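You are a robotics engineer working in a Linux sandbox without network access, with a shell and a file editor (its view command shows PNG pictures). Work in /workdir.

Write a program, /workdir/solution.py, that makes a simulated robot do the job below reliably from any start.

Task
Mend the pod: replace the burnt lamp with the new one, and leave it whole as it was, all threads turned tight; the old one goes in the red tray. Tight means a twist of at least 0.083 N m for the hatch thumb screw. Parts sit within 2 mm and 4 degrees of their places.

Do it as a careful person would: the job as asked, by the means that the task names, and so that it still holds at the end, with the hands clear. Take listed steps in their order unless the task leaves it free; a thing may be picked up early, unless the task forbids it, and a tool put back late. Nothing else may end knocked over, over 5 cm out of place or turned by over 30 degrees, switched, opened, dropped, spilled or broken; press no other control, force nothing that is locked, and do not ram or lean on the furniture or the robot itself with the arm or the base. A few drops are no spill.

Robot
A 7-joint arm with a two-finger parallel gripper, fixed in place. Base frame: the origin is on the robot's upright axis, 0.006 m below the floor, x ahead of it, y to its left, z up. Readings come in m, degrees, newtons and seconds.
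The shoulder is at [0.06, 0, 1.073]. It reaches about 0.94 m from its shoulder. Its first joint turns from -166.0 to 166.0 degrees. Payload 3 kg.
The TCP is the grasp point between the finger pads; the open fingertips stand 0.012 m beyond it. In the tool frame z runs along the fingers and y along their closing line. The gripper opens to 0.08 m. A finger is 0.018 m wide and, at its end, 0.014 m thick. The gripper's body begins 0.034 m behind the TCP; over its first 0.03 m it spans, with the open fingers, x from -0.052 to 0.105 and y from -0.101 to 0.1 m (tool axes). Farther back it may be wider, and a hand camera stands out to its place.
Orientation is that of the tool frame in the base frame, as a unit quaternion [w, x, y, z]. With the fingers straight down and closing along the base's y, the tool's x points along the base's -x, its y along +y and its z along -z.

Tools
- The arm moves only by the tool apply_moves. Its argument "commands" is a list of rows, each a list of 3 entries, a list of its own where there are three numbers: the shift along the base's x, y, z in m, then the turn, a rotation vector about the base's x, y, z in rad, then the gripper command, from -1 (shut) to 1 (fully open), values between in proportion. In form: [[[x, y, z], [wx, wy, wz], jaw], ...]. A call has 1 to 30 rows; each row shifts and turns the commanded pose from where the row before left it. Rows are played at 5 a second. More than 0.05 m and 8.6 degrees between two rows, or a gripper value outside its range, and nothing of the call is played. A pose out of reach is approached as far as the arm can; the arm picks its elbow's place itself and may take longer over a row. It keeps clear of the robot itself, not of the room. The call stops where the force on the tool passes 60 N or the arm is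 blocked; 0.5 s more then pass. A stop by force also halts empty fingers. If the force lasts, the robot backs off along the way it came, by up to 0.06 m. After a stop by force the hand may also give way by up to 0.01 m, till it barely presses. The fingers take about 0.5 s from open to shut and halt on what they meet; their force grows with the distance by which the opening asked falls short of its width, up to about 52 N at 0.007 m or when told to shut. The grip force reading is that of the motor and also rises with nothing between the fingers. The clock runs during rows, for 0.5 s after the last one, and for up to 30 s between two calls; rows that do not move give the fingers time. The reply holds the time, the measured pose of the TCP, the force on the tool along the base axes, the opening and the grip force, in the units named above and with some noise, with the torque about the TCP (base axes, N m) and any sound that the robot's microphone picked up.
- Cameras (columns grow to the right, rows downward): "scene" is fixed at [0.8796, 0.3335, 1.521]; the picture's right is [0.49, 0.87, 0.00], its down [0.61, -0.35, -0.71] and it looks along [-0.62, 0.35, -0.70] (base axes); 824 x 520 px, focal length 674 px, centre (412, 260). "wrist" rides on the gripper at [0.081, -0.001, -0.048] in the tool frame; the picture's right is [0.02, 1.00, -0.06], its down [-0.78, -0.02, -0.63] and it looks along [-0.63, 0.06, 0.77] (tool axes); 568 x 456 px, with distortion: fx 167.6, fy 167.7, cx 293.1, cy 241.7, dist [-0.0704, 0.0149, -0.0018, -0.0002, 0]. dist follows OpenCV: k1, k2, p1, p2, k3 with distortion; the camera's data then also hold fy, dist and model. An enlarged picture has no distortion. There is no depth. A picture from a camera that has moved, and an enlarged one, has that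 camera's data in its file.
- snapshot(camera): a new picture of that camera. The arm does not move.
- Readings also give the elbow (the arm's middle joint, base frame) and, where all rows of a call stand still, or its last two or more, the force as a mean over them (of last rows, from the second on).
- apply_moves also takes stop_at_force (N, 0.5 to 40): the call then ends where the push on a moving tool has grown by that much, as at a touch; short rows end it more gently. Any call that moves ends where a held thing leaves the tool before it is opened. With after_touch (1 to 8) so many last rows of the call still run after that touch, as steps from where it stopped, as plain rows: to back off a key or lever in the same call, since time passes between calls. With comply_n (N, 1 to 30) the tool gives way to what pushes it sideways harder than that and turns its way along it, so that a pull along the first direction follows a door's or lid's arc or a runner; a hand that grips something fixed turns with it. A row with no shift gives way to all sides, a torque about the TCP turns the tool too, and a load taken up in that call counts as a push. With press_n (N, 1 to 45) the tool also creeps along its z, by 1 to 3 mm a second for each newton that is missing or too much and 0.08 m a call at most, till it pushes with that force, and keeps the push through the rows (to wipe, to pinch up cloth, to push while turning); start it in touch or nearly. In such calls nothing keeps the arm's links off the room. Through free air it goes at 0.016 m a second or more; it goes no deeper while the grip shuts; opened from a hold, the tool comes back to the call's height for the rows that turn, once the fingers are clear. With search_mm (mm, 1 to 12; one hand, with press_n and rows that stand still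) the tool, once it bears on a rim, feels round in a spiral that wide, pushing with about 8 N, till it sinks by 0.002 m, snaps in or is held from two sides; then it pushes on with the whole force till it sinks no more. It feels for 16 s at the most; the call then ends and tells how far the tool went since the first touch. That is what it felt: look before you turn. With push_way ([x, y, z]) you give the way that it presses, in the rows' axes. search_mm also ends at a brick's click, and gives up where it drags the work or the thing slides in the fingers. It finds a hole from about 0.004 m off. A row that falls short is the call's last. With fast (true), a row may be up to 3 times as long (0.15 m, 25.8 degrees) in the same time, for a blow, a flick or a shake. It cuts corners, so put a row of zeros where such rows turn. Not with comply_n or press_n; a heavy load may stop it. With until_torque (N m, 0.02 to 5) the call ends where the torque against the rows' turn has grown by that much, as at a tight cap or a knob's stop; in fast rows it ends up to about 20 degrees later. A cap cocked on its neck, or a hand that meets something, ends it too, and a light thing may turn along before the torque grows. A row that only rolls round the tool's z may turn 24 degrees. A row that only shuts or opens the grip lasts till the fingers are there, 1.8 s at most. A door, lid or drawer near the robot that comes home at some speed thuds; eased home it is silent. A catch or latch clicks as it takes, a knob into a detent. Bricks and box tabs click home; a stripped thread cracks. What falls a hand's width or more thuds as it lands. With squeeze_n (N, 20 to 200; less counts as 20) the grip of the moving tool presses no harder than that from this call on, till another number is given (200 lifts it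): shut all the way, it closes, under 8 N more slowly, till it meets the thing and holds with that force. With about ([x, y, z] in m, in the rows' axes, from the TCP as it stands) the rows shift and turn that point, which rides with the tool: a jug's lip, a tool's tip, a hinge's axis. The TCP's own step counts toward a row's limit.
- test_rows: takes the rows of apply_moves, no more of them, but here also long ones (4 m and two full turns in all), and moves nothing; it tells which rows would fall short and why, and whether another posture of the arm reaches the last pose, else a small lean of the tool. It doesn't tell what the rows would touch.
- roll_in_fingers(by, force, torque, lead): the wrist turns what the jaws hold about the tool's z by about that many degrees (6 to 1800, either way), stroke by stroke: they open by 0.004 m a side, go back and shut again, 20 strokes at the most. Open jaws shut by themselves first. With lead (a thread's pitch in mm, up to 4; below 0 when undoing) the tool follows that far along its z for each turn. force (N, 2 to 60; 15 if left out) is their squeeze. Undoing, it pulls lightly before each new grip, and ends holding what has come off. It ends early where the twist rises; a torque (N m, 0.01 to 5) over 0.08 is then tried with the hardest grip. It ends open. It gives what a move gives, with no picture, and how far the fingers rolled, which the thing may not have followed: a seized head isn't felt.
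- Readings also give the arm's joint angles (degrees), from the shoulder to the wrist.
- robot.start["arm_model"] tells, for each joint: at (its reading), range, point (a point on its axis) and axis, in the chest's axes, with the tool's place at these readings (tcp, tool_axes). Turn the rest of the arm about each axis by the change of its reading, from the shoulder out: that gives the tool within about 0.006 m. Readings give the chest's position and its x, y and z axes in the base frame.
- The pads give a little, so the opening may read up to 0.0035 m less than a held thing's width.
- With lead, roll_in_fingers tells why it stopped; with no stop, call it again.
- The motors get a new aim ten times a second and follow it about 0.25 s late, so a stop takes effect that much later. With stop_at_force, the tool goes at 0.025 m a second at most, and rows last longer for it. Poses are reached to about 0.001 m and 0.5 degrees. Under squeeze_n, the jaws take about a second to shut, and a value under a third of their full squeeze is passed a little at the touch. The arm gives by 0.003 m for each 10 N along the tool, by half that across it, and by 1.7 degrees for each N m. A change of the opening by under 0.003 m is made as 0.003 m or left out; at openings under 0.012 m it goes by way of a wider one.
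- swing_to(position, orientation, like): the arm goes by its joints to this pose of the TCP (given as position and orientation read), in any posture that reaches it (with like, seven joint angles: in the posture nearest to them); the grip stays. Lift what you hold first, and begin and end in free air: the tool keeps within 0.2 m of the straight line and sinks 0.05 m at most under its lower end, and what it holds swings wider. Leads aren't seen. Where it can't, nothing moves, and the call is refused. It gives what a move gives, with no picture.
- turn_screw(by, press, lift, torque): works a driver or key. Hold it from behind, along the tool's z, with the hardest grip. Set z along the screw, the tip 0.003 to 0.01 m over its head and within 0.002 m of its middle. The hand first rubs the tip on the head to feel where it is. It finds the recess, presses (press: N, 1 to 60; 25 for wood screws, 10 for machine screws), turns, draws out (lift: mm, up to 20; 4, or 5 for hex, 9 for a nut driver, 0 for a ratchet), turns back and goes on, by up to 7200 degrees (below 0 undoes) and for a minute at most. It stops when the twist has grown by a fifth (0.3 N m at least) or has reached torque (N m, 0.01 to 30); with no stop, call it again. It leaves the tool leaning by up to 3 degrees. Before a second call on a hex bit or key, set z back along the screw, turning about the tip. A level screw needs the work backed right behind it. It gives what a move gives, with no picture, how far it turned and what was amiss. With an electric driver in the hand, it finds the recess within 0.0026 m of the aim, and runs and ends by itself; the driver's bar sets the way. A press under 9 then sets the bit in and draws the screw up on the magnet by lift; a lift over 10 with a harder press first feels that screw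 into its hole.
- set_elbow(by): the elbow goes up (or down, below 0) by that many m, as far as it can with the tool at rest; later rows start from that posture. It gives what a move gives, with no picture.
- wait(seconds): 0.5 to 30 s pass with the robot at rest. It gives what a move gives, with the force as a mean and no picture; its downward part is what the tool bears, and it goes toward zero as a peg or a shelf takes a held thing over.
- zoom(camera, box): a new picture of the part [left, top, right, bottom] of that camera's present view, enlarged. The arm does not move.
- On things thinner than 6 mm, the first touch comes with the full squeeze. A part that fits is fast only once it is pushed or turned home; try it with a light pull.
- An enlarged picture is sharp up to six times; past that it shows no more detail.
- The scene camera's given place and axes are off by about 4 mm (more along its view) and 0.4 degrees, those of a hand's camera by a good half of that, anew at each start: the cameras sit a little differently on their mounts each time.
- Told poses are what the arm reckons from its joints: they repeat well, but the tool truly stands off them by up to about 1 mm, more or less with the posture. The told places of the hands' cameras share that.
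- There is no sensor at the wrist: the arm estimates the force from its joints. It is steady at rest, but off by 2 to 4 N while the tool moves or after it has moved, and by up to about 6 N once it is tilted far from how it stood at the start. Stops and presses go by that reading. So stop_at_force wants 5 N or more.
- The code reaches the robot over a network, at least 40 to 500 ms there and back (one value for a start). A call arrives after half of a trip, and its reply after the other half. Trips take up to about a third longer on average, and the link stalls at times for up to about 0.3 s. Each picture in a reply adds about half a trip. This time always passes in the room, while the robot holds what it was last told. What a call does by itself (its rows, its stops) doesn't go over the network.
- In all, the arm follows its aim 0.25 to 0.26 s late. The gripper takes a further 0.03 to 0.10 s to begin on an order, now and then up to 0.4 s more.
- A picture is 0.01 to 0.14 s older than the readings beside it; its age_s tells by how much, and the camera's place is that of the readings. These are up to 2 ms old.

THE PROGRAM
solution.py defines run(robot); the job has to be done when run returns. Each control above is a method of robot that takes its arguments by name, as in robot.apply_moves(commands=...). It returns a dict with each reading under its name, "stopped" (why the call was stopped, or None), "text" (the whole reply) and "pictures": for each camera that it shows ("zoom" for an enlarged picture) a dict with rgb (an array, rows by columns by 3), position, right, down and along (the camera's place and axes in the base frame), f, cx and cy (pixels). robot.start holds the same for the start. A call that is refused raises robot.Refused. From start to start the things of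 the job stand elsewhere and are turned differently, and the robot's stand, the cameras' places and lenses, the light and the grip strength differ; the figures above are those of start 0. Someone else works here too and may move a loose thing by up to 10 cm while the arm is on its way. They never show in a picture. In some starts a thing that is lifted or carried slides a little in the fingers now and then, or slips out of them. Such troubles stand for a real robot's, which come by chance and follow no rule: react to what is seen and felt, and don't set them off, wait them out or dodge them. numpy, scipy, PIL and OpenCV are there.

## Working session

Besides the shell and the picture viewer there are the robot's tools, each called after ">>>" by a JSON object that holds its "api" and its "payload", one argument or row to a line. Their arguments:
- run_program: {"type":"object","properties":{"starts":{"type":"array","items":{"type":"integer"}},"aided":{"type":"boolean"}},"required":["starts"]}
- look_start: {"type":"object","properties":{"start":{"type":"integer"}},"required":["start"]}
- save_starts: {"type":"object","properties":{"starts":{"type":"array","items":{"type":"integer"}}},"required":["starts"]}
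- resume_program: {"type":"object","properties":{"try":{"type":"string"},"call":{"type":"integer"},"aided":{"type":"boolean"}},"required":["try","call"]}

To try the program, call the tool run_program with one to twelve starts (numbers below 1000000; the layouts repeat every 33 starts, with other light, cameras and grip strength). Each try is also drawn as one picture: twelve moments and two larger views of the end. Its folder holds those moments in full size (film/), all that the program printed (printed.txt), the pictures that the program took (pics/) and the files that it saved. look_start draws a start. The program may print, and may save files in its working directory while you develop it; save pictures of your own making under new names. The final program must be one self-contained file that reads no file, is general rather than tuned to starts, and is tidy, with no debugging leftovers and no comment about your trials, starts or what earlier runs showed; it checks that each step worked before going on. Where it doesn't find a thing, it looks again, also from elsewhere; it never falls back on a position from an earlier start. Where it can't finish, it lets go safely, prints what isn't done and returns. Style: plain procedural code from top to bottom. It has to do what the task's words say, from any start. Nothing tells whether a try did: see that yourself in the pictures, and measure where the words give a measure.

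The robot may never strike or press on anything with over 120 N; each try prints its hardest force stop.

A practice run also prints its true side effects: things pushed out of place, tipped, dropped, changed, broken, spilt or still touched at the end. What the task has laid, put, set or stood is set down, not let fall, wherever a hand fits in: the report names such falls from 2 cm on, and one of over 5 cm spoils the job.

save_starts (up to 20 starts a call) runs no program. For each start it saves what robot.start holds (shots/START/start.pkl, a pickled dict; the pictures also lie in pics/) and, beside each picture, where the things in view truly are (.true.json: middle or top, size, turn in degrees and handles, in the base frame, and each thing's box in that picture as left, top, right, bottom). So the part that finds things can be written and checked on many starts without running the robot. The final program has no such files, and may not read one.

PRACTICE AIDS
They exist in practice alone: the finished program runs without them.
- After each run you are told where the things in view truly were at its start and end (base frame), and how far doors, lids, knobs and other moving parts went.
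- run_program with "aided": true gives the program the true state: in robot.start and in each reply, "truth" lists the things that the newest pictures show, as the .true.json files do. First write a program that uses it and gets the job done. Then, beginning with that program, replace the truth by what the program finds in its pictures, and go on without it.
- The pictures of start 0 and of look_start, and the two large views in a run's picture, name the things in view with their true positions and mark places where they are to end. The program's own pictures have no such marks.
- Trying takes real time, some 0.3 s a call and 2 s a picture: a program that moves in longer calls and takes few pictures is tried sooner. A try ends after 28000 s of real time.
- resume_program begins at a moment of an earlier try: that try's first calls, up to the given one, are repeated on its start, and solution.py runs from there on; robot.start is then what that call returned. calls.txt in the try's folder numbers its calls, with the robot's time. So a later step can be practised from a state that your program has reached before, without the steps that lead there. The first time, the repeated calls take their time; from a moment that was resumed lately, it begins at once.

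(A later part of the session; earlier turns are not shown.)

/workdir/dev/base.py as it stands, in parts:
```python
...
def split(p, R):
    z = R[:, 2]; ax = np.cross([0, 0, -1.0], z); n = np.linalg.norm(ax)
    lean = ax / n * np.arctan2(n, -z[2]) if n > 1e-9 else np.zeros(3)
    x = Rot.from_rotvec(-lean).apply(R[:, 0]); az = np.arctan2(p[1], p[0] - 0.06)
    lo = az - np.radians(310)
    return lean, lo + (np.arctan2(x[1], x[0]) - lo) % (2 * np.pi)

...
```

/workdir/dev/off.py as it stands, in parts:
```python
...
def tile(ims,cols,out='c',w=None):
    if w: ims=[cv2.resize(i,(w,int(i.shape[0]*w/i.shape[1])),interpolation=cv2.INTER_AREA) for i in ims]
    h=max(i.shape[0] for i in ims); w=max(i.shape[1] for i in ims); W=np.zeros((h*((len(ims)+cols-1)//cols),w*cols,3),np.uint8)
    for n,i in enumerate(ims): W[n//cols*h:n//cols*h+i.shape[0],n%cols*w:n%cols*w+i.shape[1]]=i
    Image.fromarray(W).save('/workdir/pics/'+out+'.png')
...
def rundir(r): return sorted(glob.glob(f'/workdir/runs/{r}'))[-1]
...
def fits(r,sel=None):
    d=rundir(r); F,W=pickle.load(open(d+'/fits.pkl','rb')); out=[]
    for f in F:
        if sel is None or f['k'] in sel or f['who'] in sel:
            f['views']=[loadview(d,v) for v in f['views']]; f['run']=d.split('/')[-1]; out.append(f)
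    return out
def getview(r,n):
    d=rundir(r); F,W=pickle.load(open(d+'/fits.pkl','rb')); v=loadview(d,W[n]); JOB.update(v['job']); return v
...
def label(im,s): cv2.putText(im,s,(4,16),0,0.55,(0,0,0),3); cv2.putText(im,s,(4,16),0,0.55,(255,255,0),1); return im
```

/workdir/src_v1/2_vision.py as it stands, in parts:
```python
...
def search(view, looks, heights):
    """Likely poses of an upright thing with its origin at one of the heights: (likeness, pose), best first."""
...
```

```bash
cd /workdir && cat > dev/ev.py <<'E'
import sys,glob,re
for pat in sys.argv[1:]:
  for d in sorted(glob.glob('/workdir/runs/'+pat),key=lambda p:(p.split('_start')[0],int(p.split('start')[-1]))):
    try: L=open(d+'/log.txt').read().split('\n')
    except Exception: continue
    out=[]; stack=[]; last=''; lastpose=''; n=''; cnt={}
    for l in L:
        s=re.sub(' +',' ',l.strip())
        if s.startswith('> '): stack.append(s.split()[1]); cnt[stack[-1]]=cnt.get(stack[-1],0)+1
        elif s.startswith('< '):
            name=s.split()[1]
            if stack and stack[-1]==name: stack.pop()
            res=s.split(' ',2)[2]
            if (res in('False','None') or res.startswith('(None')) and name not in('set_down','see_block','lay_in_tray','push_home','plug_lamp_in','move_lamp_aside','twist','turn_lamp_up','shift_lamp'): out.append('%s %s=%s'%(n,name,res[:5]))
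            if name=='lower_hatch': out.append('low'+lastpose.split('|')[0][3:]+']')
            if name=='twist': out.append('tw'+res[0])
            if name=='see_screw' and stack[:1]==['tighten_screw'] and res!='None': out.append('h%.1f'%(float(res)*1000))
        elif s.startswith('#'):
            n=s.split()[0]; m=re.search(r'pod\[.*?\]',s); lastpose=m.group(0) if m else ''
            if 'left the tool' in s: out.append('\n    SLIP %s %s %s\n   '%(n,'/'.join(stack),lastpose))
            elif 'heard' in s:
                h=re.search(r"heard: ([^']*)",s).group(1); out.append(h if h in('pop','snap') else '%s HEARD %s(%s)'%(n,h,stack[-1]))
            if 'stopped' in s and not re.search('left the tool|changed by as much|twist at the wrist|come off|torque',s): out.append('%s STOP %s %s'%(n,stack[-1],s[s.index('stopped'):][:70]))
            if 'changed by as much' in s and stack[-1] in('grip','reach_screw'): out.append('%s touch(%s)'%(n,stack[-1]))
            if 'reach' in s.split('w',1)[-1] and 'out of reach' in s: out.append('%s REACH(%s)'%(n,stack[-1] if stack else ''))
        elif 'Error' in s: out.append(s)
    print(d.split('/')[-1],' '.join(out),'|',' '.join('%s%d'%(k,cnt[k]) for k,v in dict(pick_lamp=1,lift_hatch=2,pry_lamp_out=1,plug_lamp_in=1,find_lamp=3).items() if cnt.get(k,v)!=v),'|',open(d+'/printed.txt').read().strip().replace('\n',' / ')[:200])
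E
python dev/ev.py '022*'; dev/lg 022_start0 "> lower_hatch" "< put_hatch_back" "genexpr|screw" | cut -c1-170;  dev/lg 022_start0 "> twist" "< twist" "xx" | cut -c1-170; dev/lg 022_start0 "> tighten_screw" | awk '/> twist/{p=1} p' | cut -c1-170
```

```text
022_start0 twF pop snap low[-6.7 -0.2 13.9] h5.3 h3.3 h0.6 h-0.1 twT |  | calls 301 sim 791 cpu 17
022_start1 twF pop snap low[-7.4 0.2 15.2] h5.7 h3.3 h1.0 h0.3 twT | pick_lamp3 find_lamp5 | calls 352 sim 1022 cpu 36
022_start3 twF #63 see_screw=None pop #142 measure_lamp=(None #158 touch(grip) #159 touch(grip) #160 grip=False #160 pick_lamp=None #165 measure_lamp=(None #175 measure_lamp=(None #191 touch(grip) #192 touch(grip) #193 grip=False #193 pick_lamp=None snap low[-7.8 0.3 14.5] h4.1 h2.0 h0.2 twT | pick_lamp3 find_lamp5 | calls 328 sim 819 cpu 19
022_start15 twF pop #155 measure_lamp=(None #165 measure_lamp=(None #175 measure_lamp=(None #185 measure_lamp=(None snap 
    SLIP #287 put_hatch_back/lift_hatch pod[-21.9 -83.8 -2.3|0.6 -0.0 -0.3]
    #287 in_hand=None #289 lift_hatch=None low[-7.2 -0.1 14.1] h5.2 h2.6 h0.3 h0.2 twT | pick_lamp2 lift_hatch3 find_lamp4 | calls 382 sim 989 cpu 20
 > lower_hatch #234
 #235 appl[3] t536 pod[-7.1 0.1 41.4|0.0 4.2 -0.1] F [1.0 -0.8 -1.1] T [0.05 0.2 -0.11] w11.3 
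 TRUE pod hatch [0.322 0.677 0.848] -5.0 4 [0.825 0.87]
 #236 appl[3] t538 pod[-7.1 0.1 41.5|0.0 4.2 -0.1] F [1.1 -0.8 -1.1] T [0.05 0.21 -0.11] w11.3 
 TRUE pod hatch [0.322 0.677 0.848] -5.0 4 [0.825 0.871]
 #237 appl[3] t539 pod[-7.1 0.1 41.5|0.0 4.2 -0.1] F [1.0 -0.8 -1.2] T [0.05 0.19 -0.11] w11.3 
 #238 appl[3] t540 pod[-7.4 -0.7 40.5|-0.1 3.7 -0.3] F [-0.7 -1.6 0.5] T [0.09] w11.3 
 TRUE pod hatch [0.322 0.677 0.847] -5.0 4 [0.825 0.869]
 #239 appl[3] t541 pod[-7.3 -0.8 41.5|-0.1 3.7 -0.3] F [-0.3 -2.0 0.6] T [0.23 0.18 0.03] w11.3 
 TRUE pod hatch [0.322 0.677 0.848] -5.0 4 [0.826 0.87]
 #240 appl[15 8] t545 pod[-7.9 -0.3 29.1|0.0 4.2 -0.1] F [0.6 -0.3 -1.6] T [0.0 0.12 0.0] w11.3 
 TRUE pod hatch [0.321 0.677 0.836] -5.0 4 [0.813 0.858]
 #241 appl[5 8] t546 pod[-4.4 -0.2 29.2|0.0 4.4 0.0] F [-2.1 0.1 -0.8] T [0.08 0.13 -0.01] w11.3 
 TRUE pod hatch [0.324 0.677 0.836] -5.0 4 [0.813 0.858]
 TRUE new lamp [0.309 0.678 0.81] 175.0 0 [0.804 0.816]
 TRUE burnt lamp [0.088 0.696 0.764] -40.0 0 [0.758 0.77]
 TRUE engine pod [0.318 0.677 0.79] -5.0 0 [0.754 0.827]
 TRUE engine pod board [0.308 0.665 0.757] -3.0 0 [0.745 0.768]
 TRUE red tray [0.087 0.697 0.762] -167.0 0 [0.754 0.769]
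 #242 appl[9 8] t549 pod[-6.1 -1.0 22.3|0.1 0.8 -0.2] F [-1.2 -0.2 -0.2] T [0.06 0.22 0.09] w11.3 
 TRUE pod hatch [0.324 0.676 0.829] -5.0 1 [0.81 0.849]
 TRUE burnt lamp [0.089 0.696 0.764] -40.0 0 [0.758 0.77]
 TRUE engine pod [0.319 0.677 0.79] -5.0 0 [0.754 0.827]
 TRUE engine pod board [0.308 0.664 0.757] -3.0 0 [0.745 0.768]
 TRUE red tray [0.088 0.697 0.762] -167.0 0 [0.754 0.769]
 #243 appl[3 8] t550 pod[-6.8 -0.4 20.7|0.1 0.8 -0.2] F [0.1 -0.5 -0.2] T [0.04 0.09 0.04] w11.3 
 TRUE pod hatch [0.323 0.677 0.828] -5.0 1 [0.808 0.847]
 #244 appl[14 8] t554 pod[-6.7 -0.2 13.9|0.1 0.3 0.1] F [1.0 -1.9 1.4] T [-0.03 -0.07 0.03] w11.3 ['stopped in row 14: the force on the tool changed by as much as was ask
 TRUE pod hatch [0.323 0.677 0.821] -5.0 0 [0.802 0.84]
 < lower_hatch True
 #245 appl[2] t555 pod[-7.3 -1.4 13.7|0.1 0.3 0.1] F [0.3 -1.3 0.8] T [0.1 0.01 -0.01] w26.3 
 TRUE pod hatch [0.323 0.677 0.82] -5.0 0 [0.802 0.839]
 #246 appl[4] t556 pod[-7.3 -1.0 38.2|0.1 0.3 0.1] F [-0.2 -1.4 -0.5] T [0.12 0.12 -0.05] w26.3 
 > see_pod #246
 #247 appl[5] t558 pod[-1.2 -0.8 44.5|0.1 0.3 0.1] F [-0.3 -1.2 0.5] T [-0.12 0.02 0.01] w26.3 
 fit142 follow_pod 0.71 [325.8 676.7 827.1|-5.1] d [1.7 0.1 -0.0|0.2] 
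 fit143 follow_pod 0.71 [325.8 676.7 827.1|-5.1] d [1.7 0.1 -0.0|0.2] 
 < see_pod True
 > find_hatch #248
 > measure_hatch #248
 #249 appl[12] t561 pod[-17.3 24.2 49.2|-56.4 0.3 0.1] F [0.1 -0.3 1.1] T [0.07 0.13 -0.01] w26.3 
 #251 appl[19] t566 pod[-18.6 -25.3 49.6|53.6 0.2 0.1] F [-0.5 -0.5 0.9] T [-0.04 0.14 -0.01] w26.3 
 fit144 measure_hatch 0.61 [325.4 676.4 826.7|-4.9] d [-0.4 -0.3 -0.4|0.2] 
 fit145 measure_hatch 0.61 [325.4 676.4 826.7|-4.9] d [-0.4 -0.3 -8.4|0.2] 
 fit146 measure_hatch 0.61 [325.4 676.4 826.7|-4.9] d [-0.4 -0.3 -16.4|0.2] 
 fit147 measure_hatch 0.50 [326.4 676.7 829.7|-4.8 -4.6 4.4] d [0.6 0.1 2.6|0.3 -4.6 4.4] 
 fit148 measure_hatch 0.50 [326.4 676.7 829.7|-4.8 -4.6 4.4] d [0.6 0.1 -5.4|0.3 -4.6 4.4] 
 fit149 measure_hatch 0.28 [325.6 680.1 836.9|-11.5 6.6 -4.7] d [-0.5 3.4 -6.2|-6.4 6.6 -4.7] 
 < measure_hatch [325.4 676.4 826.7|-4.9]
 < find_hatch [325.4 676.4 826.7|-4.9]
 < put_hatch_back True
 > twist #28
 #29 appl[2 20] t52 pod[37.0 0.4 15.3|-45.0 0.1 -0.0] F [-0.5 -0.2 0.8] T [-0.06 -0.06 0.01] w14.3 
 TRUE pod hatch [0.323 0.677 0.82] -4.0 0 [0.802 0.839]
 TRUE new lamp [0.518 0.602 0.76] 35.0 0 [0.754 0.767]
 TRUE hatch thumb screw [0.36 0.675 0.827] 4.0 0 [0.816 0.839]
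 #30 appl[2 200] t53 pod[37.0 0.4 15.3|-45.0 0.1 -0.0] F [-0.9 -0.7 0.8] T [-0.05 -0.07 0.01] w13.9 
 #31 appl[6 8] t55 pod[37.2 0.9 15.3|-45.0 0.1 -0.0] F [-0.5 -0.4 6.9] T [-0.14 -0.01 0.01] w13.9 
 TRUE new lamp [0.518 0.603 0.76] 35.0 0 [0.754 0.767]
 TRUE engine pod [0.318 0.678 0.79] -4.0 0 [0.754 0.827]
 #32 appl[6 8 0.25] t57 pod[37.2 0.9 15.3|-30.2] F [1.1 0.2 7.5] T [-0.17 0.28 0.04] w13.9 
 TRUE hatch thumb screw [0.36 0.675 0.827] 19.0 0 [0.816 0.839]
 fit18 follow_pod 0.84 [324.8 677.2 827.1|-3.9] d [0.5 0.8 0.0|0.3] 
 fit19 follow_pod 0.84 [324.8 677.2 827.1|-3.9] d [0.5 0.8 0.0|0.3] 
 #34 appl[6 8 0.25] t59 pod[36.7 -0.1 15.3|-15.4] F [1.5 -0.7 7.2] T [0.2 0.32 -0.04] w13.9 
 TRUE hatch thumb screw [0.36 0.675 0.827] 34.0 0 [0.816 0.839]
 fit20 follow_pod 0.74 [324.9 676.8 827.1|-3.7] d [0.1 -0.5 -0.0|0.2] 
 fit21 follow_pod 0.74 [324.9 676.8 827.1|-3.7] d [0.1 -0.5 -0.0|0.2] 
 #36 appl[6 8 0.25] t61 pod[36.6 0.2 15.2|-0.5 -0.2 0.0] F [0.3 -1.0 8.0] T [0.09 0.06 -0.06] w13.9 
 TRUE hatch thumb screw [0.36 0.675 0.827] 49.0 0 [0.816 0.839]
 fit22 follow_pod 0.77 [324.8 676.6 827.1|-3.8] d [-0.0 -0.1 -0.0|-0.0] 
 fit23 follow_pod 0.77 [324.8 676.6 827.1|-3.8] d [-0.0 -0.1 -0.0|-0.0] 
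 #38 appl[6 8 0.25] t63 pod[36.5 0.4 15.2|14.3 -0.2 -0.0] F [-1.1 -1.2 7.6] T [0.0 -0.01 0.08] w13.9 
 TRUE hatch thumb screw [0.36 0.675 0.827] 64.0 0 [0.816 0.839]
 fit24 follow_pod 0.85 [324.8 677.0 827.1|-4.0] d [-0.1 0.4 -0.0|-0.2] 
 fit25 follow_pod 0.85 [324.8 677.0 827.1|-4.0] d [-0.1 0.4 -0.0|-0.2] 
 #40 appl[6 8 0.25] t65 pod[36.6 0.1 15.1|29.7 -0.1 0.1] F [-0.8 0.1 9.2] T [-0.16 0.13 -0.07] w13.9 
 TRUE hatch thumb screw [0.36 0.675 0.827] 79.0 0 [0.816 0.839]
 fit26 follow_pod 0.83 [325.2 677.1 827.1|-4.0] d [0.4 0.1 -0.0|0.0] 
 fit27 follow_pod 0.83 [325.2 677.1 827.1|-4.0] d [0.4 0.1 -0.0|0.0] 
 #42 appl[6 8 0.25] t67 pod[36.3 -0.0 15.2|44.6 -0.1 0.1] F [-1.8 -0.7 5.9] T [-0.07 -0.09 0.04] w13.9 
 TRUE hatch thumb screw [0.36 0.675 0.827] 94.0 0 [0.816 0.839]
 fit28 follow_pod 0.82 [325.2 677.2 827.1|-3.8] d [-0.0 0.0 -0.0|0.2] 
 fit29 follow_pod 0.82 [325.2 677.2 827.1|-3.8] d [-0.0 0.0 -0.0|0.2] 
 #44 appl[6 1] t69 pod[36.3 -0.3 15.2|44.4 -0.0 -0.3] F [-0.7 1.9 1.6] T [-0.19 -0.21 0.03] w13.9 
 TRUE new lamp [0.518 0.602 0.76] 35.0 0 [0.754 0.767]
 #45 appl[2] t70 pod[35.8 -1.1 13.2|44.4 -0.0 -0.3] F [-0.4 0.1 0.0] T [0.05 0.06 0.04] w25.9 
 #46 appl[4] t72 pod[36.1 -1.3 37.9|44.4 -0.0 -0.3] F [-1.4 -1.5 -2.1] T [0.11 -0.16 -0.06] w25.9 
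 < twist False
 > twist #290
 #291 appl[2 20] t776 pod[36.6 0.1 13.8|45.1 -0.0 -0.3] F [-0.3 -1.7 -0.7] T [0.16 -0.05 -0.01] w14.3 
 #292 appl[2 200] t778 pod[36.6 0.1 13.8|45.1 -0.0 -0.3] F [-0.1 -2.8 0.2] T [0.09 -0.07 0.02] w13.9 
 #293 appl[6 8] t779 pod[37.1 0.7 13.7|45.1 -0.1 -0.1] F [-0.5 -3.8 9.5] T [0.08 0.03 0.0] w13.9 
 TRUE new lamp [0.31 0.678 0.81] 174.0 0 [0.804 0.816]
 TRUE hatch thumb screw [0.361 0.672 0.826] 4.0 0 [0.815 0.838]
 TRUE burnt lamp [0.09 0.697 0.764] -40.0 0 [0.758 0.77]
 TRUE engine pod [0.32 0.677 0.79] -6.0 0 [0.754 0.827]
 TRUE engine pod board [0.31 0.665 0.757] -3.0 0 [0.745 0.768]
 TRUE red tray [0.089 0.698 0.762] -167.0 0 [0.754 0.769]
 #294 appl[6 8 0.25] t782 pod[37.1 0.7 13.7|30.5 -0.4 -0.1] F [0.6 -0.2 -0.1] T [0.07 0.14 0.06] w13.9 ['stopped in row 6: the torque grew by the amount asked; the comman
 TRUE hatch thumb screw [0.361 0.672 0.826] -9.0 0 [0.815 0.838]
 fit178 follow_pod 0.84 [326.6 675.6 827.1|-6.0] d [0.4 0.7 0.0|-0.1] 
 fit179 follow_pod 0.84 [326.6 675.6 827.1|-6.0] d [0.4 0.7 0.0|-0.1] 
 #296 appl[6 8 0.25] t784 pod[36.6 0.4 13.7|19.8 -0.6 0.2] F [-0.7 -1.1 1.1] T [0.0 0.15 -0.08] w13.9 ['stopped in row 6: the torque grew by the amount asked; the command
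 TRUE pod hatch [0.324 0.676 0.82] -5.0 0 [0.802 0.839]
 TRUE new lamp [0.31 0.677 0.81] 175.0 0 [0.804 0.816]
 TRUE hatch thumb screw [0.361 0.673 0.826] -18.0 0 [0.815 0.838]
 TRUE burnt lamp [0.09 0.698 0.764] -40.0 0 [0.758 0.77]
 TRUE engine pod [0.32 0.676 0.79] -5.0 0 [0.754 0.827]
 TRUE engine pod board [0.31 0.666 0.757] -3.0 0 [0.745 0.768]
 TRUE red tray [0.09 0.699 0.762] -167.0 0 [0.754 0.769]
 fit180 follow_pod 0.87 [326.3 675.6 827.1|-5.0] d [-0.3 -0.0 -0.0|0.9] 
 fit181 follow_pod 0.87 [326.3 675.6 827.1|-5.0] d [-0.3 -0.0 -0.0|0.9] 
 #298 appl[6 1] t787 pod[37.1 -0.1 13.7|18.9 -0.7 0.1] F [-0.7 0.1 0.9] T [0.02 0.13 -0.06] w13.9 
 TRUE engine pod [0.32 0.677 0.79] -5.0 0 [0.754 0.827]
 #299 appl[2] t788 pod[37.1 -0.1 13.7|18.9 -0.7 0.1] F [0.0 -1.1 0.9] T [0.03 0.14 -0.03] w25.9 
 #300 appl[4] t789 pod[37.0 0.0 39.3|18.8 -0.7 0.1] F [0.2 -1.5 1.0] T [0.15 0.12 -0.22] w25.9 
 < twist True
 < tighten_screw True
 #301 appl[6] t791 pod[36.4 0.3 139.3|18.8 -0.7 0.1] F [-0.4 -0.7 0.0] T [-0.09 0.03 -0.07] w25.9 
```

```bash
cd /workdir && for s in 1 3 15; do dev/lg 022_start$s "> tighten_screw" | awk '/> twist/{p=1} p' | grep -E "^ #|thumb|engine pod \[" | cut -c1-130; done; dev/lg 022_start3 "#5[0-9] roll" "< undo_screw" "appl.3|follow_pod|TRUE [^h]" | cut -c1-170;  dev/lg 022_start3 "> fit_new_lamp" "> plug" "appl.3|follow_pod|TRUE [^n]|fit.* measure_lamp|see_block 0.[01]" | cut -c1-150
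```

```text
 #340 appl[2 20] t1001 pod[38.1 -0.1 14.9|45.1] F [0.4 0.4 -1.7] T [-0.12 0.16 0.1] w14.8 
 TRUE hatch thumb screw [0.262 0.677 0.824] 97.0 0 [0.812 0.836]
 #341 appl[2 200] t1002 pod[38.1 -0.1 14.9|45.1] F [0.3 0.4 -1.7] T [-0.1 0.16 0.11] w14.8 
 #342 appl[6 8] t1004 pod[38.1 -0.1 14.9|45.1 -0.1 -0.0] F [-0.6 -3.7 7.8] T [-0.17 0.13 0.14] w14.8 
 #343 appl[6 8 0.25] t1006 pod[38.1 -0.0 14.9|39.1 -0.2 -0.1] F [-0.7 0.8 -0.3] T [-0.14 -0.04 0.09] w14.8 ['stopped in row 3: the
 TRUE hatch thumb screw [0.262 0.677 0.824] 91.0 0 [0.812 0.836]
 #345 appl[6 8 0.25] t1010 pod[38.2 0.1 14.8|24.8 -0.5 0.1] F [0.1 -2.2 7.8] T [-0.26 0.11 0.32] w14.8 
 TRUE hatch thumb screw [0.262 0.677 0.824] 80.0 0 [0.812 0.836]
 #347 appl[6 8 0.25] t1014 pod[39.3 0.1 14.6|10.1 -0.3 0.2] F [2.0 2.3 -0.9] T [-0.33 0.23 0.34] w14.8 ['stopped in row 6: the tor
 TRUE hatch thumb screw [0.262 0.677 0.824] 77.0 0 [0.812 0.836]
 #349 appl[6 1] t1017 pod[39.2 0.0 14.6|10.3 -0.4 0.4] F [2.0 1.5 1.8] T [-0.28 0.38 0.37] w14.8 
 TRUE engine pod [0.22 0.687 0.787] -13.0 0 [0.749 0.824]
 #350 appl[2] t1018 pod[39.2 -0.1 13.6|10.3 -0.4 0.4] F [2.7 2.2 -0.4] T [-0.43 0.35 0.23] w25.6 
 #351 appl[4] t1020 pod[39.1 -0.3 38.5|10.3 -0.4 0.5] F [2.0 0.8 -1.3] T [-0.12 0.32 -0.04] w25.6 
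 #352 appl[6] t1022 pod[38.9 -0.2 138.8|10.3 -0.4 0.4] F [1.0 0.9 -1.3] T [-0.12 0.12 0.16] w25.6 
 #316 appl[2 20] t801 pod[36.6 -0.2 14.3|44.8 -0.1 -0.3] F [-0.8 -1.5 2.3] T [0.1 -0.27 -0.07] w14.6 
 #317 appl[2 200] t803 pod[36.6 -0.2 14.3|44.9 -0.1 -0.3] F [-0.7 -1.1 2.2] T [0.14 -0.29 -0.04] w13.8 
 TRUE hatch thumb screw [0.607 0.425 0.823] 100.0 0 [0.811 0.834]
 #318 appl[6 8] t804 pod[36.6 -0.2 14.3|44.8 -0.2 -0.2] F [-3.1 -3.6 8.6] T [0.21 -0.25 -0.05] w13.8 
 #319 appl[6 8 0.25] t808 pod[36.8 0.1 14.2|30.3 0.1 -0.0] F [-2.5 -4.1 8.6] T [0.2 -0.08 -0.01] w13.8 
 TRUE hatch thumb screw [0.607 0.425 0.823] 91.0 0 [0.811 0.834]
 #321 appl[6 8 0.25] t810 pod[36.8 -0.0 14.2|24.0 -0.1 0.1] F [0.0 -1.7 1.6] T [0.11 -0.11 -0.12] w13.8 ['stopped in row 3: the to
 TRUE hatch thumb screw [0.607 0.425 0.823] 86.0 0 [0.811 0.834]
 #323 appl[6 8 0.25] t812 pod[36.8 -0.0 14.1|19.1 -0.1 0.0] F [-0.6 -2.7 1.2] T [0.27 -0.25 -0.11] w13.8 ['stopped in row 3: the t
 TRUE hatch thumb screw [0.607 0.425 0.823] 82.0 0 [0.811 0.834]
 #325 appl[6 1] t814 pod[37.3 -0.2 14.1|19.3 -0.1 0.0] F [-0.9 -2.8 1.9] T [0.18 -0.18 -0.05] w13.8 
 #326 appl[2] t816 pod[37.3 -0.2 14.1|18.8 -0.1 0.0] F [-0.5 -2.1 1.0] T [0.18 -0.14 -0.07] w25.9 
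 #327 appl[4] t817 pod[37.2 -0.2 39.5|18.7 -0.1 0.0] F [-1.4 -2.9 -0.9] T [0.3 -0.29 -0.09] w25.9 
 #328 appl[6] t819 pod[37.2 0.1 139.3|18.7 -0.1 0.0] F [-0.6 -1.5 -1.0] T [0.18 -0.14 -0.18] w25.9 
 #368 appl[2 20] t969 pod[37.1 -0.3 14.3|45.0 -0.1 0.0] F [0.1 -1.0 0.2] T [-0.02 -0.01 -0.09] w14.6 
 TRUE hatch thumb screw [0.786 0.331 0.818] 46.0 0 [0.807 0.83]
 #369 appl[2 200] t970 pod[37.1 -0.3 14.3|45.0 -0.1 0.0] F [0.8 -0.4 0.4] T [-0.21 0.01 -0.06] w14.2 
 #370 appl[6 8] t972 pod[37.1 -0.3 14.3|45.0 -0.2 0.1] F [-3.7 -2.2 9.0] T [-0.12 0.11 -0.07] w14.2 
 #371 appl[6 8 0.25] t974 pod[37.2 -0.3 14.3|39.9 -0.2 0.1] F [2.8 0.0 -1.0] T [-0.06 0.24 0.02] w14.2 ['stopped in row 3: the tor
 TRUE hatch thumb screw [0.786 0.331 0.818] 41.0 0 [0.807 0.83]
 #373 appl[6 8 0.25] t977 pod[37.8 0.3 14.1|25.7 -0.2 0.1] F [-4.5 -2.1 8.2] T [-0.23 0.2 0.03] w14.1 
 TRUE hatch thumb screw [0.786 0.331 0.818] 32.0 0 [0.807 0.83]
 #375 appl[6 8 0.25] t980 pod[38.5 0.2 13.6|10.4 -0.3 0.4] F [-2.3 -3.8 8.3] T [0.03 0.23 0.05] w14.2 
 TRUE hatch thumb screw [0.786 0.331 0.818] 30.0 0 [0.807 0.83]
 #377 appl[6 8 0.25] t982 pod[38.9 0.3 13.3|0.1 -0.3 0.2] F [1.5 -0.4 -1.1] T [0.14 -0.02 -0.04] w14.1 ['stopped in row 5: the tor
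 TRUE hatch thumb screw [0.786 0.331 0.818] 29.0 0 [0.807 0.83]
 #379 appl[6 1] t984 pod[38.7 0.3 13.3|0.0 -0.3 0.2] F [2.2 -0.3 1.3] T [0.08 0.02 -0.01] w14.1 
 #380 appl[2] t986 pod[38.7 -0.2 12.1|0.0 -0.3 0.2] F [-0.7 -2.2 -0.8] T [0.08 0.07 -0.09] w26.1 
 #381 appl[4] t987 pod[38.8 0.8 36.6|0.0 -0.3 0.2] F [1.2 -0.9 -1.8] T [0.04 0.08 -0.07] w25.9 
 #382 appl[6] t989 pod[38.7 0.6 137.1|0.0 -0.3 0.2] F [1.5 -1.5 -1.6] T [-0.01 0.18 -0.01] w25.9 
 #56 roll[-1800.0 -0.8 30] t155 pod[36.3 -0.3 16.0|140.9 0.5 -0.3] F [-1.0 -1.8 -0.4] T [0.26 -0.17 -0.14] w24.3 ['fingers rolled: -860.0' 'strokes: 6']
 TRUE hatch thumb screw [0.609 0.427 0.825] 155.0 0 [0.814 0.837]
 > reach_screw #56
 #57 appl[2] t156 pod[36.3 -0.3 16.0|140.9 0.5 -0.3] F [-1.0 -1.8 -0.2] T [0.25 -0.18 -0.14] w28.1 
 > see_pod #57
 #58 appl[25] t162 pod[0.7 -0.2 45.1|0.2 0.1 -0.3] F [0.0 -1.6 1.9] T [0.33 -0.12 -0.1] w28.1 
 < see_pod True
 fit39 see_screw 1.00 [609.1 426.8 837.1|-63.4] d [0.0 -0.0 3.1|0.0] 
 fit40 see_screw 1.00 [609.1 426.8 837.1|-63.4] d [0.0 -0.0 0.1|0.0] 
 fit41 see_screw 1.00 [609.1 426.8 837.1|-63.4] d [0.0 -0.0 -2.9|0.0] 
 fit42 see_screw 1.00 [609.1 426.8 837.1|-63.4] d [0.0 -0.0 -5.9|0.0] 
 fit43 see_screw 0.36 [609.1 426.8 842.2|-63.4] d [0.0 -0.0 -3.8|0.0] 
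 < see_screw 0.0031
 #60 appl[4] t164 pod[37.9 -0.4 32.9|0.0 0.1 -0.3] F [-1.7 -0.5 0.9] T [0.07 -0.19 -0.14] w28.1 
 #62 appl[9 6] t168 pod[37.0 -0.1 17.1|0.0 0.1 0.1] F [0.1 -1.9 1.3] T [0.28 -0.09 -0.01] w28.1 
 < reach_screw 0.0031
 #63 roll[-1800.0 -0.8 30] t215 pod[36.6 -0.9 24.0|139.7 -0.4 -0.0] F [0.1 -1.4 -0.8] T [0.14 0.03 -0.17] w14.3 ['fingers rolled: -680.0' 'strokes: 5' 'stopped: it has co
 TRUE hatch thumb screw [0.608 0.427 0.833] 114.0 0 [0.821 0.844]
 fit44 see_screw 0.30 [609.1 426.8 835.1|-63.4] d [-0.0 0.0 1.1|-0.0] 
 fit45 see_screw 0.30 [609.1 426.8 835.1|-63.4] d [-0.0 -0.0 -1.9|-0.0] 
 fit46 see_screw 0.47 [609.1 426.8 844.6|-63.4] d [-0.0 -0.0 4.5|-0.0] 
 fit47 see_screw 0.50 [609.1 426.8 844.6|-63.4] d [-0.0 -0.0 1.5|-0.0] 
 fit48 see_screw 0.50 [609.1 426.8 844.6|-63.4] d [-0.0 -0.0 -1.5|-0.0] 
 < see_screw None
 #65 appl[6 5] t218 pod[36.8 -0.8 19.7|139.7 -0.4 -0.0] F [0.5 -1.7 1.8] T [0.24 -0.01 -0.14] w13.8 
 TRUE hatch thumb screw [0.608 0.427 0.829] 114.0 0 [0.817 0.84]
 #66 appl[2] t219 pod[36.7 -0.7 19.8|139.7 -0.4 -0.0] F [0.5 -1.6 2.0] T [0.23 -0.01 -0.14] w25.9 
 TRUE hatch thumb screw [0.609 0.427 0.826] 114.0 0 [0.815 0.838]
 #67 appl[4] t220 pod[37.4 -0.6 44.5|139.7 -0.4 -0.0] F [-0.9 -0.8 -2.0] T [0.18 -0.27 -0.15] w25.9 
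 < undo_screw True
 > fit_new_lamp #137
 > find_lamp #137
 #138 appl[29] t353 pod[200.7 -28.8 128.8|-72.2 0.2 -0.3] F [-0.9 -0.9 -0.1] T [0.11 -0.17 -0.11] w26.2 
 #140 appl[18] t358 pod[517.7 45.1 49.0|-67.3 -0.1 -0.0] F [-0.8 -1.1 1.0] T [0.17 -0.22 -0.07] w26.2 
 #142 appl[19] t363 pod[511.4 6.2 49.3|42.9 -0.2 -0.2] F [-0.2 -1.1 1.0] T [0.23 -0.21 -0.06] w26.2 
 > measure_lamp #143
 < measure_lamp (None 0.0000)
 #144 appl[21] t368 pod[200.8 -59.2 129.7|-72.4 0.1 0.0] F [1.4 -2.3 0.5] T [0.28 -0.06 -0.23] w26.2 
 #146 appl[11] t372 pod[193.2 85.8 49.8|-43.4 -0.0 -0.3] F [-1.8 -3.4 1.4] T [0.41 -0.29 -0.14] w26.2 
 #148 appl[19] t377 pod[202.2 37.1 50.1|66.8 0.0 -0.1] F [0.7 -0.2 1.5] T [0.3 0.02 -0.03] w26.2 
 > measure_lamp #149
 < measure_lamp ([751.0 298.8 750.7|26.5] 0.8579)
 > see_block #149
 < search ((0.7015 [721.6 321.1 750.3|129.0]) (0.5697 [733.1 316.3 750.3|21.9]))
 fit86 see_block 0.22 [719.6 322.6 750.3|121.4] d [2.4 0.7 0.0|-7.6] 
 fit87 see_block 0.26 [719.7 322.9 750.3|147.1] d [2.4 -0.9 0.0|-11.9] 
 < see_block None
 < find_lamp [751.0 298.8 750.7|26.5]
 < lamp_grip ([751.0 298.8 769.9|26.5] 0.0151)
 > pick_lamp #149
 < lamp_grip ([751.0 298.8 769.9|26.5] 0.0151)
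 #150 appl[10] t381 pod[213.9 71.7 -17.7|89.6 0.2 0.1] F [-1.1 -0.6 0.6] T [0.2 -0.25 -0.04] w26.2 
 fit89 pick_lamp 1.00 [751.3 299.0 750.7|26.6] d [0.3 0.0 -0.0|0.1] 
 > grip #151
 #152 appl[2] t383 pod[213.9 71.7 -18.5|90.1 0.2 0.1] F [-0.7 -0.4 1.3] T [0.14 -0.24 0.0] w23.2 
 #153 appl[4] t384 pod[213.7 71.3 -37.9|90.1 0.2 0.1] F [0.1 -0.9 2.1] T [0.23 -0.07 0.04] w23.2 
 #158 appl[10 6] t392 pod[214.7 71.5 -46.0|90.1 0.2 0.1] F [-1.3 -1.1 1.3] T [0.17 -0.15 -0.09] w23.2 ['TOUCH8']
 #159 appl[5 8] t394 pod[214.5 71.5 -46.0|90.1 0.2 0.1] F [-1.5 -0.9 1.0] T [0.19 -0.2 -0.1] w23.2 ['TOUCH4']
 #160 appl[4] t395 pod[214.3 71.0 -23.0|90.2 -0.4 -0.1] F [-1.3 -0.5 -1.0] T [0.13 -0.4 -0.03] w23.2 
 < grip False
 < pick_lamp None
 > find_lamp #160
 #163 appl[15] t406 pod[475.3 64.6 49.8|-63.3 -0.5 -0.3] F [-1.8 0.1 0.4] T [0.04 -0.27 -0.14] w23.2 
 #165 appl[19] t411 pod[467.9 16.2 50.2|46.5 -0.6 -0.1] F [-0.3 -0.6 0.6] T [0.09 -0.12 -0.16] w23.2 
 > measure_lamp #166
 < measure_lamp (None 0.0000)
 #167 appl[19] t416 pod[482.4 62.2 50.2|-63.7 -0.7 -0.2] F [-1.3 -2.0 1.2] T [0.16 -0.34 -0.11] w23.2 
 #169 appl[19] t421 pod[491.2 56.7 50.5|46.0 -0.2 0.0] F [-0.3 -0.9 0.3] T [0.14 -0.08 -0.17] w23.2 
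 > measure_lamp #170
 < measure_lamp ([899.8 9.6 749.5|124.3] 0.0300)
 #171 appl[21] t427 pod[199.8 -59.3 130.6|-72.5 -0.4 0.1] F [-0.6 -2.4 0.4] T [0.38 -0.19 -0.05] w23.2 
 #173 appl[18] t432 pod[518.0 46.4 51.3|-66.8 -0.3 -0.1] F [-0.5 -1.3 1.6] T [0.21 -0.17 -0.02] w23.2 
 #175 appl[19] t437 pod[511.4 6.3 51.2|43.0 -0.5 -0.0] F [0.3 -0.6 0.0] T [0.22 -0.13 -0.09] w23.2 
 > measure_lamp #176
 < measure_lamp (None 0.0000)
 #177 appl[27] t444 pod[-6.5 -78.0 131.8|-52.9 -0.3 -0.0] F [-1.0 -1.9 0.8] T [0.35 -0.21 0.04] w23.2 
 #179 appl[16] t448 pod[194.4 95.6 50.8|-43.0 -0.6 0.0] F [-0.8 -1.6 0.2] T [0.31 -0.13 -0.01] w23.2 
 #181 appl[19] t453 pod[204.3 47.2 51.8|66.7 -0.5 -0.1] F [-0.3 0.2 -0.5] T [-0.05 -0.1 -0.09] w23.2 
 > measure_lamp #182
 < measure_lamp ([751.1 298.8 751.2|26.5] 0.8384)
 > see_block #182
 < search ((0.7212 [721.7 321.7 750.3|36.0]) (0.6129 [798.2 350.8 750.3|143.2]))
 fit108 see_block 0.29 [718.6 323.5 750.3|43.3] d [-1.5 3.3 0.0|7.4] 
 fit109 see_block 0.23 [720.1 323.2 750.3|57.4] d [0.7 2.1 0.0|-8.6] 
 < see_block None
 < find_lamp [751.1 298.8 751.2|26.5]
 < lamp_grip ([751.1 298.8 770.4|26.5] 0.0151)
 > pick_lamp #182
 < lamp_grip ([751.1 298.8 770.4|26.5] 0.0151)
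 #183 appl[10] t458 pod[212.8 73.8 -16.4|90.3 -0.3 -0.1] F [-1.0 -0.8 1.2] T [0.23 -0.24 0.02] w23.2 
 fit111 pick_lamp 0.85 [751.5 299.2 751.2|26.6] d [0.5 0.1 -0.0|0.1] 
 > grip #184
 #185 appl[2] t459 pod[212.8 73.8 -16.4|90.3 -0.3 -0.1] F [-0.9 -0.7 1.2] T [0.22 -0.23 0.02] w23.2 
 #186 appl[4] t461 pod[212.8 73.9 -35.9|90.2 -0.4 0.0] F [-1.0 -1.5 1.8] T [0.35 -0.28 -0.05] w23.2 
 #191 appl[11 6] t468 pod[214.3 72.0 -45.9|90.2 0.1 0.0] F [-0.7 -1.0 2.6] T [0.2 -0.06 0.05] w23.2 ['TOUCH8']
 #192 appl[5 8] t470 pod[214.2 71.9 -46.0|90.2 0.1 0.0] F [-1.1 -0.8 3.1] T [0.16 -0.02 0.06] w23.2 ['TOUCH5']
 #193 appl[4] t472 pod[213.7 71.6 -22.5|90.2 0.1 0.0] F [-0.4 -1.6 0.2] T [0.23 -0.23 -0.12] w23.2 
 < grip False
 < pick_lamp None
 > find_lamp #193
 #196 appl[11] t482 pod[201.4 -60.6 130.6|-72.3 -0.3 -0.2] F [-0.5 -0.5 1.2] T [0.14 -0.08 -0.07] w23.2 
 #198 appl[11] t485 pod[193.1 89.7 51.1|-43.4 -0.3 -0.2] F [-0.4 -0.7 1.3] T [0.14 -0.17 -0.12] w23.2 
 #200 appl[19] t490 pod[202.6 42.0 50.9|66.6 -0.3 -0.4] F [-0.7 -0.5 1.3] T [0.15 -0.19 -0.03] w23.2 
 > measure_lamp #201
 < measure_lamp ([751.1 298.9 750.7|26.6] 0.8434)
 > see_block #201
 < search ((0.6763 [720.7 322.5 750.3|84.8]) (0.5665 [791.1 358.0 750.3|53.0]))
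 fit122 see_block 0.25 [719.7 322.8 750.3|120.3] d [0.7 0.7 0.0|5.5] 
 fit123 see_block 0.25 [719.6 322.9 750.3|124.6] d [1.1 0.2 0.0|-20.2] 
 < see_block None
 < find_lamp [751.1 298.9 750.7|26.6]
 < lamp_grip ([751.1 298.9 769.9|26.6] 0.0151)
 > pick_lamp #201
 < lamp_grip ([751.1 298.9 769.9|26.6] 0.0151)
 #202 appl[10] t495 pod[213.6 69.6 -17.0|90.1 -0.2 -0.2] F [-0.8 -1.1 0.8] T [0.11 -0.19 -0.08] w23.2 
 fit124 pick_lamp 0.99 [751.2 298.9 750.7|26.6] d [0.1 -0.0 -0.0|-0.0] 
 > grip #203
 #204 appl[2] t496 pod[213.5 69.6 -16.8|90.1 -0.2 -0.2] F [-0.7 -1.0 0.8] T [0.1 -0.18 -0.08] w23.2 
 #205 appl[4] t498 pod[213.9 70.0 -37.3|90.1 -0.2 -0.2] F [-1.8 -2.4 1.6] T [0.23 -0.33 0.0] w23.2 
 #210 appl[10 6] t506 pod[215.1 70.8 -53.0|90.6 0.1 0.1] F [0.5 -1.6 1.8] T [0.22 -0.16 0.01] w23.2 
 #211 appl[2 20] t508 pod[215.0 70.9 -53.0|90.7 0.1 0.1] F [0.6 -1.0 1.7] T [0.2 -0.14 0.01] w14.3 
 TRUE new lamp [0.751 0.298 0.756] -153.0 0 [0.75 0.762]
 #212 appl[2 200] t509 pod[215.0 70.9 -53.0|90.7 0.1 0.1] F [0.5 -1.1 1.7] T [0.21 -0.16 0.01] w13.8 
 < grip True
 #213 appl[6] t511 pod[214.4 71.3 -27.7|90.7 -0.1 0.2] F [-0.3 -1.8 -0.9] T [0.22 -0.07 -0.23] w13.8 
 TRUE new lamp [0.751 0.299 0.781] -153.0 0 [0.775 0.788]
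 < pick_lamp [0.3 -0.6 19.2|0.5 0.1 -0.1]
 > plug_lamp_in #213
```

```bash
cd /workdir && dev/lg 022_start15 "> fit_new_lamp" "> plug" "appl.3|follow_pod|TRUE [^n]|fit.* measure_lamp|see_block" | cut -c1-120; cat > dev/vw.py <<'E'
exec(open('/workdir/dev/off.py').read())
ims=[]
for a in sys.argv[1:]:
    r,ks=a.split(':')
    W=pickle.load(open(rundir(r)+'/fits.pkl','rb'))[1]
    for k in ks.split(','):
        lo,hi=map(int,(k.split('-')*2)[:2])
        for n in sorted(W):
            if lo<=n<=hi:
                im=getview(r,n)['rgb']; ims.append(label(cv2.resize(im,(400,int(400*im.shape[0]/im.shape[1])),interpolation=cv2.INTER_AREA),'%s #%d'%(r,n)))
tile(ims,min(4,len(ims)))
E
python dev/vw.py 022_start3:135-190
```

```text
 > fit_new_lamp #193
 > find_lamp #193
 #194 appl[29] t522 pod[202.3 -47.6 129.3|-92.5 0.0 -0.1] F [0.6 1.8 -1.0] T [-0.2 -0.05 -0.14] w26.2 
 #196 appl[8] t524 pod[237.1 -57.0 49.7|-66.6 -0.2 -0.1] F [0.2 -0.8 -0.4] T [0.02 0.08 -0.2] w26.2 
 #198 appl[19] t529 pod[246.2 -61.3 49.2|43.2 -0.1 -0.1] F [-0.8 -0.1 -0.5] T [-0.09 -0.02 -0.12] w26.2 
 > measure_lamp #199
 < measure_lamp ([888.5 119.9 744.7|170.5] 0.8850)
 < search ((0.4315 [837.9 135.1 744.4|-158.5]) (0.4242 [900.3 97.7 744.4|-1.9]))
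 < find_lamp [888.5 119.9 744.7|170.5]
 < lamp_grip ([885.7 120.4 763.6|170.5 13.0 0.0] 0.0151)
 > free_spot #199
 #200 appl[22] t536 pod[-0.9 -4.8 189.5|-77.9 0.2 0.2] F [0.2 -0.7 -1.6] T [0.06 0.02 -0.07] w26.2 
 < free_spot [604.7 410.8 744.4|-145.7]
 > pick_lamp #201
 < lamp_grip ([885.7 120.4 763.6|170.5 13.0 0.0] 0.0151)
 #202 appl[19] t541 pod[263.2 -42.8 -21.3|-134.5 13.0 -0.1] F [-0.3 -1.0 -0.7] T [-0.07 0.07 -0.01] w26.2 
 fit132 pick_lamp 0.98 [888.7 120.2 744.7|170.6] d [-0.2 -0.3 -0.0|0.0] 
 > grip #203
 #204 appl[2] t542 pod[263.2 -42.8 -21.1|-134.5 13.0 -0.1] F [-0.4 -0.9 -0.6] T [-0.07 0.07 -0.01] w23.2 
 #205 appl[4] t544 pod[265.5 -40.0 -41.4|-134.5 13.0 -0.1] F [1.3 -0.3 -0.1] T [0.0 0.06 -0.07] w23.2 
 #210 appl[10 6] t552 pod[268.2 -36.2 -53.8|-134.0 13.1 -0.1] F [1.0 -1.0 -0.8] T [0.07 -0.04 -0.07] w23.2 
 #211 appl[2 20] t553 pod[267.9 -36.2 -54.2|-133.7 13.0 -0.1] F [0.4 -1.5 -1.0] T [0.12 -0.08 -0.04] w15.0 
 TRUE new lamp [0.889 0.12 0.751] -9.0 0 [0.745 0.757]
 #212 appl[2 200] t554 pod[267.9 -36.2 -54.2|-133.7 13.0 -0.1] F [0.3 -1.4 -1.1] T [0.11 -0.09 -0.04] w14.6 
 < grip True
 #213 appl[6] t556 pod[264.4 -40.1 -29.5|-133.7 13.0 -0.1] F [1.3 -0.6 -1.3] T [-0.02 0.1 -0.17] w14.6 
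 TRUE new lamp [0.883 0.121 0.776] -9.0 0 [0.769 0.782]
 < pick_lamp [1.4 -0.2 19.5|0.1 13.0 0.2]
 > move_lamp_aside #213
 #214 appl[26] t562 pod[-130.9 -109.0 -23.6|-90.1 13.1 -0.1] F [0.9 -1.1 -0.8] T [0.23 0.12 0.11] w14.6 
 TRUE new lamp [0.604 0.411 0.782] 34.0 0 [0.775 0.788]
 > set_down #214
 TRUE new lamp [0.604 0.411 0.764] 34.0 0 [0.758 0.771]
 #216 appl[25 6] t568 pod[-130.9 -108.1 -54.5|-90.1 13.1 -0.1] F [-0.1 -1.2 -2.0] T [0.12 -0.08 -0.07] w14.6 ['stopped i
 TRUE new lamp [0.604 0.411 0.751] 34.0 0 [0.745 0.757]
 #217 appl[2] t569 pod[-130.4 -109.1 -54.5|-90.1 13.1 -0.1] F [0.3 -0.7 -2.2] T [0.01 -0.05 -0.1] w14.6 
 TRUE new lamp [0.604 0.41 0.751] 34.0 0 [0.745 0.757]
 #218 appl[2] t570 pod[-130.4 -109.1 -54.5|-90.1 13.1 -0.1] F [0.2 -0.6 -2.2] T [0.01 -0.07 -0.1] w25.6 
 #219 appl[4] t572 pod[-130.7 -114.8 -29.9|-90.1 13.1 -0.1] F [1.2 -1.6 -1.4] T [0.16 0.02 -0.15] w25.6 
 < set_down None
 < move_lamp_aside None
 > find_lamp #219
 #220 appl[14] t575 pod[-131.3 -96.0 129.7|-67.1 -0.1 0.1] F [0.6 -0.4 0.0] T [0.0 0.11 -0.06] w25.6 
 #222 appl[18] t580 pod[207.8 -63.0 129.8|-92.7 -0.2 -0.1] F [0.3 0.0 -0.1] T [-0.15 0.06 -0.09] w25.6 
 #224 appl[20] t585 pod[-158.0 -90.8 49.5|-36.6 -0.2 0.1] F [1.4 -1.3 -1.3] T [0.15 0.13 -0.1] w25.6 
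 #226 appl[19] t590 pod[-142.5 -137.0 49.6|73.2 -0.1 -0.1] F [0.9 -1.4 -0.8] T [0.14 0.15 0.01] w25.6 
 > measure_lamp #227
 < measure_lamp ([603.5 410.3 744.1|34.3] 0.9128)
 < search ((0.7318 [556.2 408.6 744.4|137.1]) (0.6946 [546.2 416.5 744.4|46.3]))
 < find_lamp [603.5 410.3 744.1|34.3]
 < lamp_grip ([603.5 410.3 763.3|-145.7] 0.0151)
 > pick_lamp #227
 < lamp_grip ([603.5 410.3 763.3|-145.7] 0.0151)
 #228 appl[28] t598 pod[-130.6 -108.0 -19.7|-89.8 -0.1 0.2] F [1.7 -1.4 -2.3] T [0.11 0.2 -0.04] w25.6 
 fit145 pick_lamp 1.00 [604.1 410.9 744.1|34.3] d [0.8 0.2 0.0|-0.0] 
 > grip #229
 #230 appl[2] t599 pod[-130.6 -108.0 -19.6|-89.8 -0.1 0.2] F [1.8 -1.4 -2.3] T [0.12 0.21 -0.05] w22.6 
 #231 appl[4] t601 pod[-130.7 -107.2 -40.2|-89.8 -0.1 0.2] F [0.5 -0.4 -1.6] T [-0.13 0.08 -0.15] w22.6 
 #236 appl[11 6] t609 pod[-129.9 -105.4 -54.6|-89.8 0.3 -0.0] F [0.3 -0.6 -0.3] T [-0.09 -0.04 -0.15] w22.6 
 #237 appl[2 20] t610 pod[-130.0 -105.5 -54.5|-89.8 0.1 -0.1] F [0.5 -0.8 0.0] T [-0.05 -0.05 -0.1] w14.6 
 #238 appl[2 200] t612 pod[-130.0 -105.5 -54.5|-89.8 0.1 -0.1] F [0.3 -0.9 -0.2] T [-0.05 -0.06 -0.1] w14.2 
 < grip True
 #239 appl[6] t613 pod[-130.4 -105.3 -29.4|-89.8 0.1 -0.1] F [0.7 -0.6 -2.5] T [0.02 0.03 -0.12] w14.2 
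 TRUE new lamp [0.604 0.41 0.776] 34.0 0 [0.77 0.782]
 < pick_lamp [0.0 0.4 19.6|0.1 0.1 0.1]
 > plug_lamp_in #239
```

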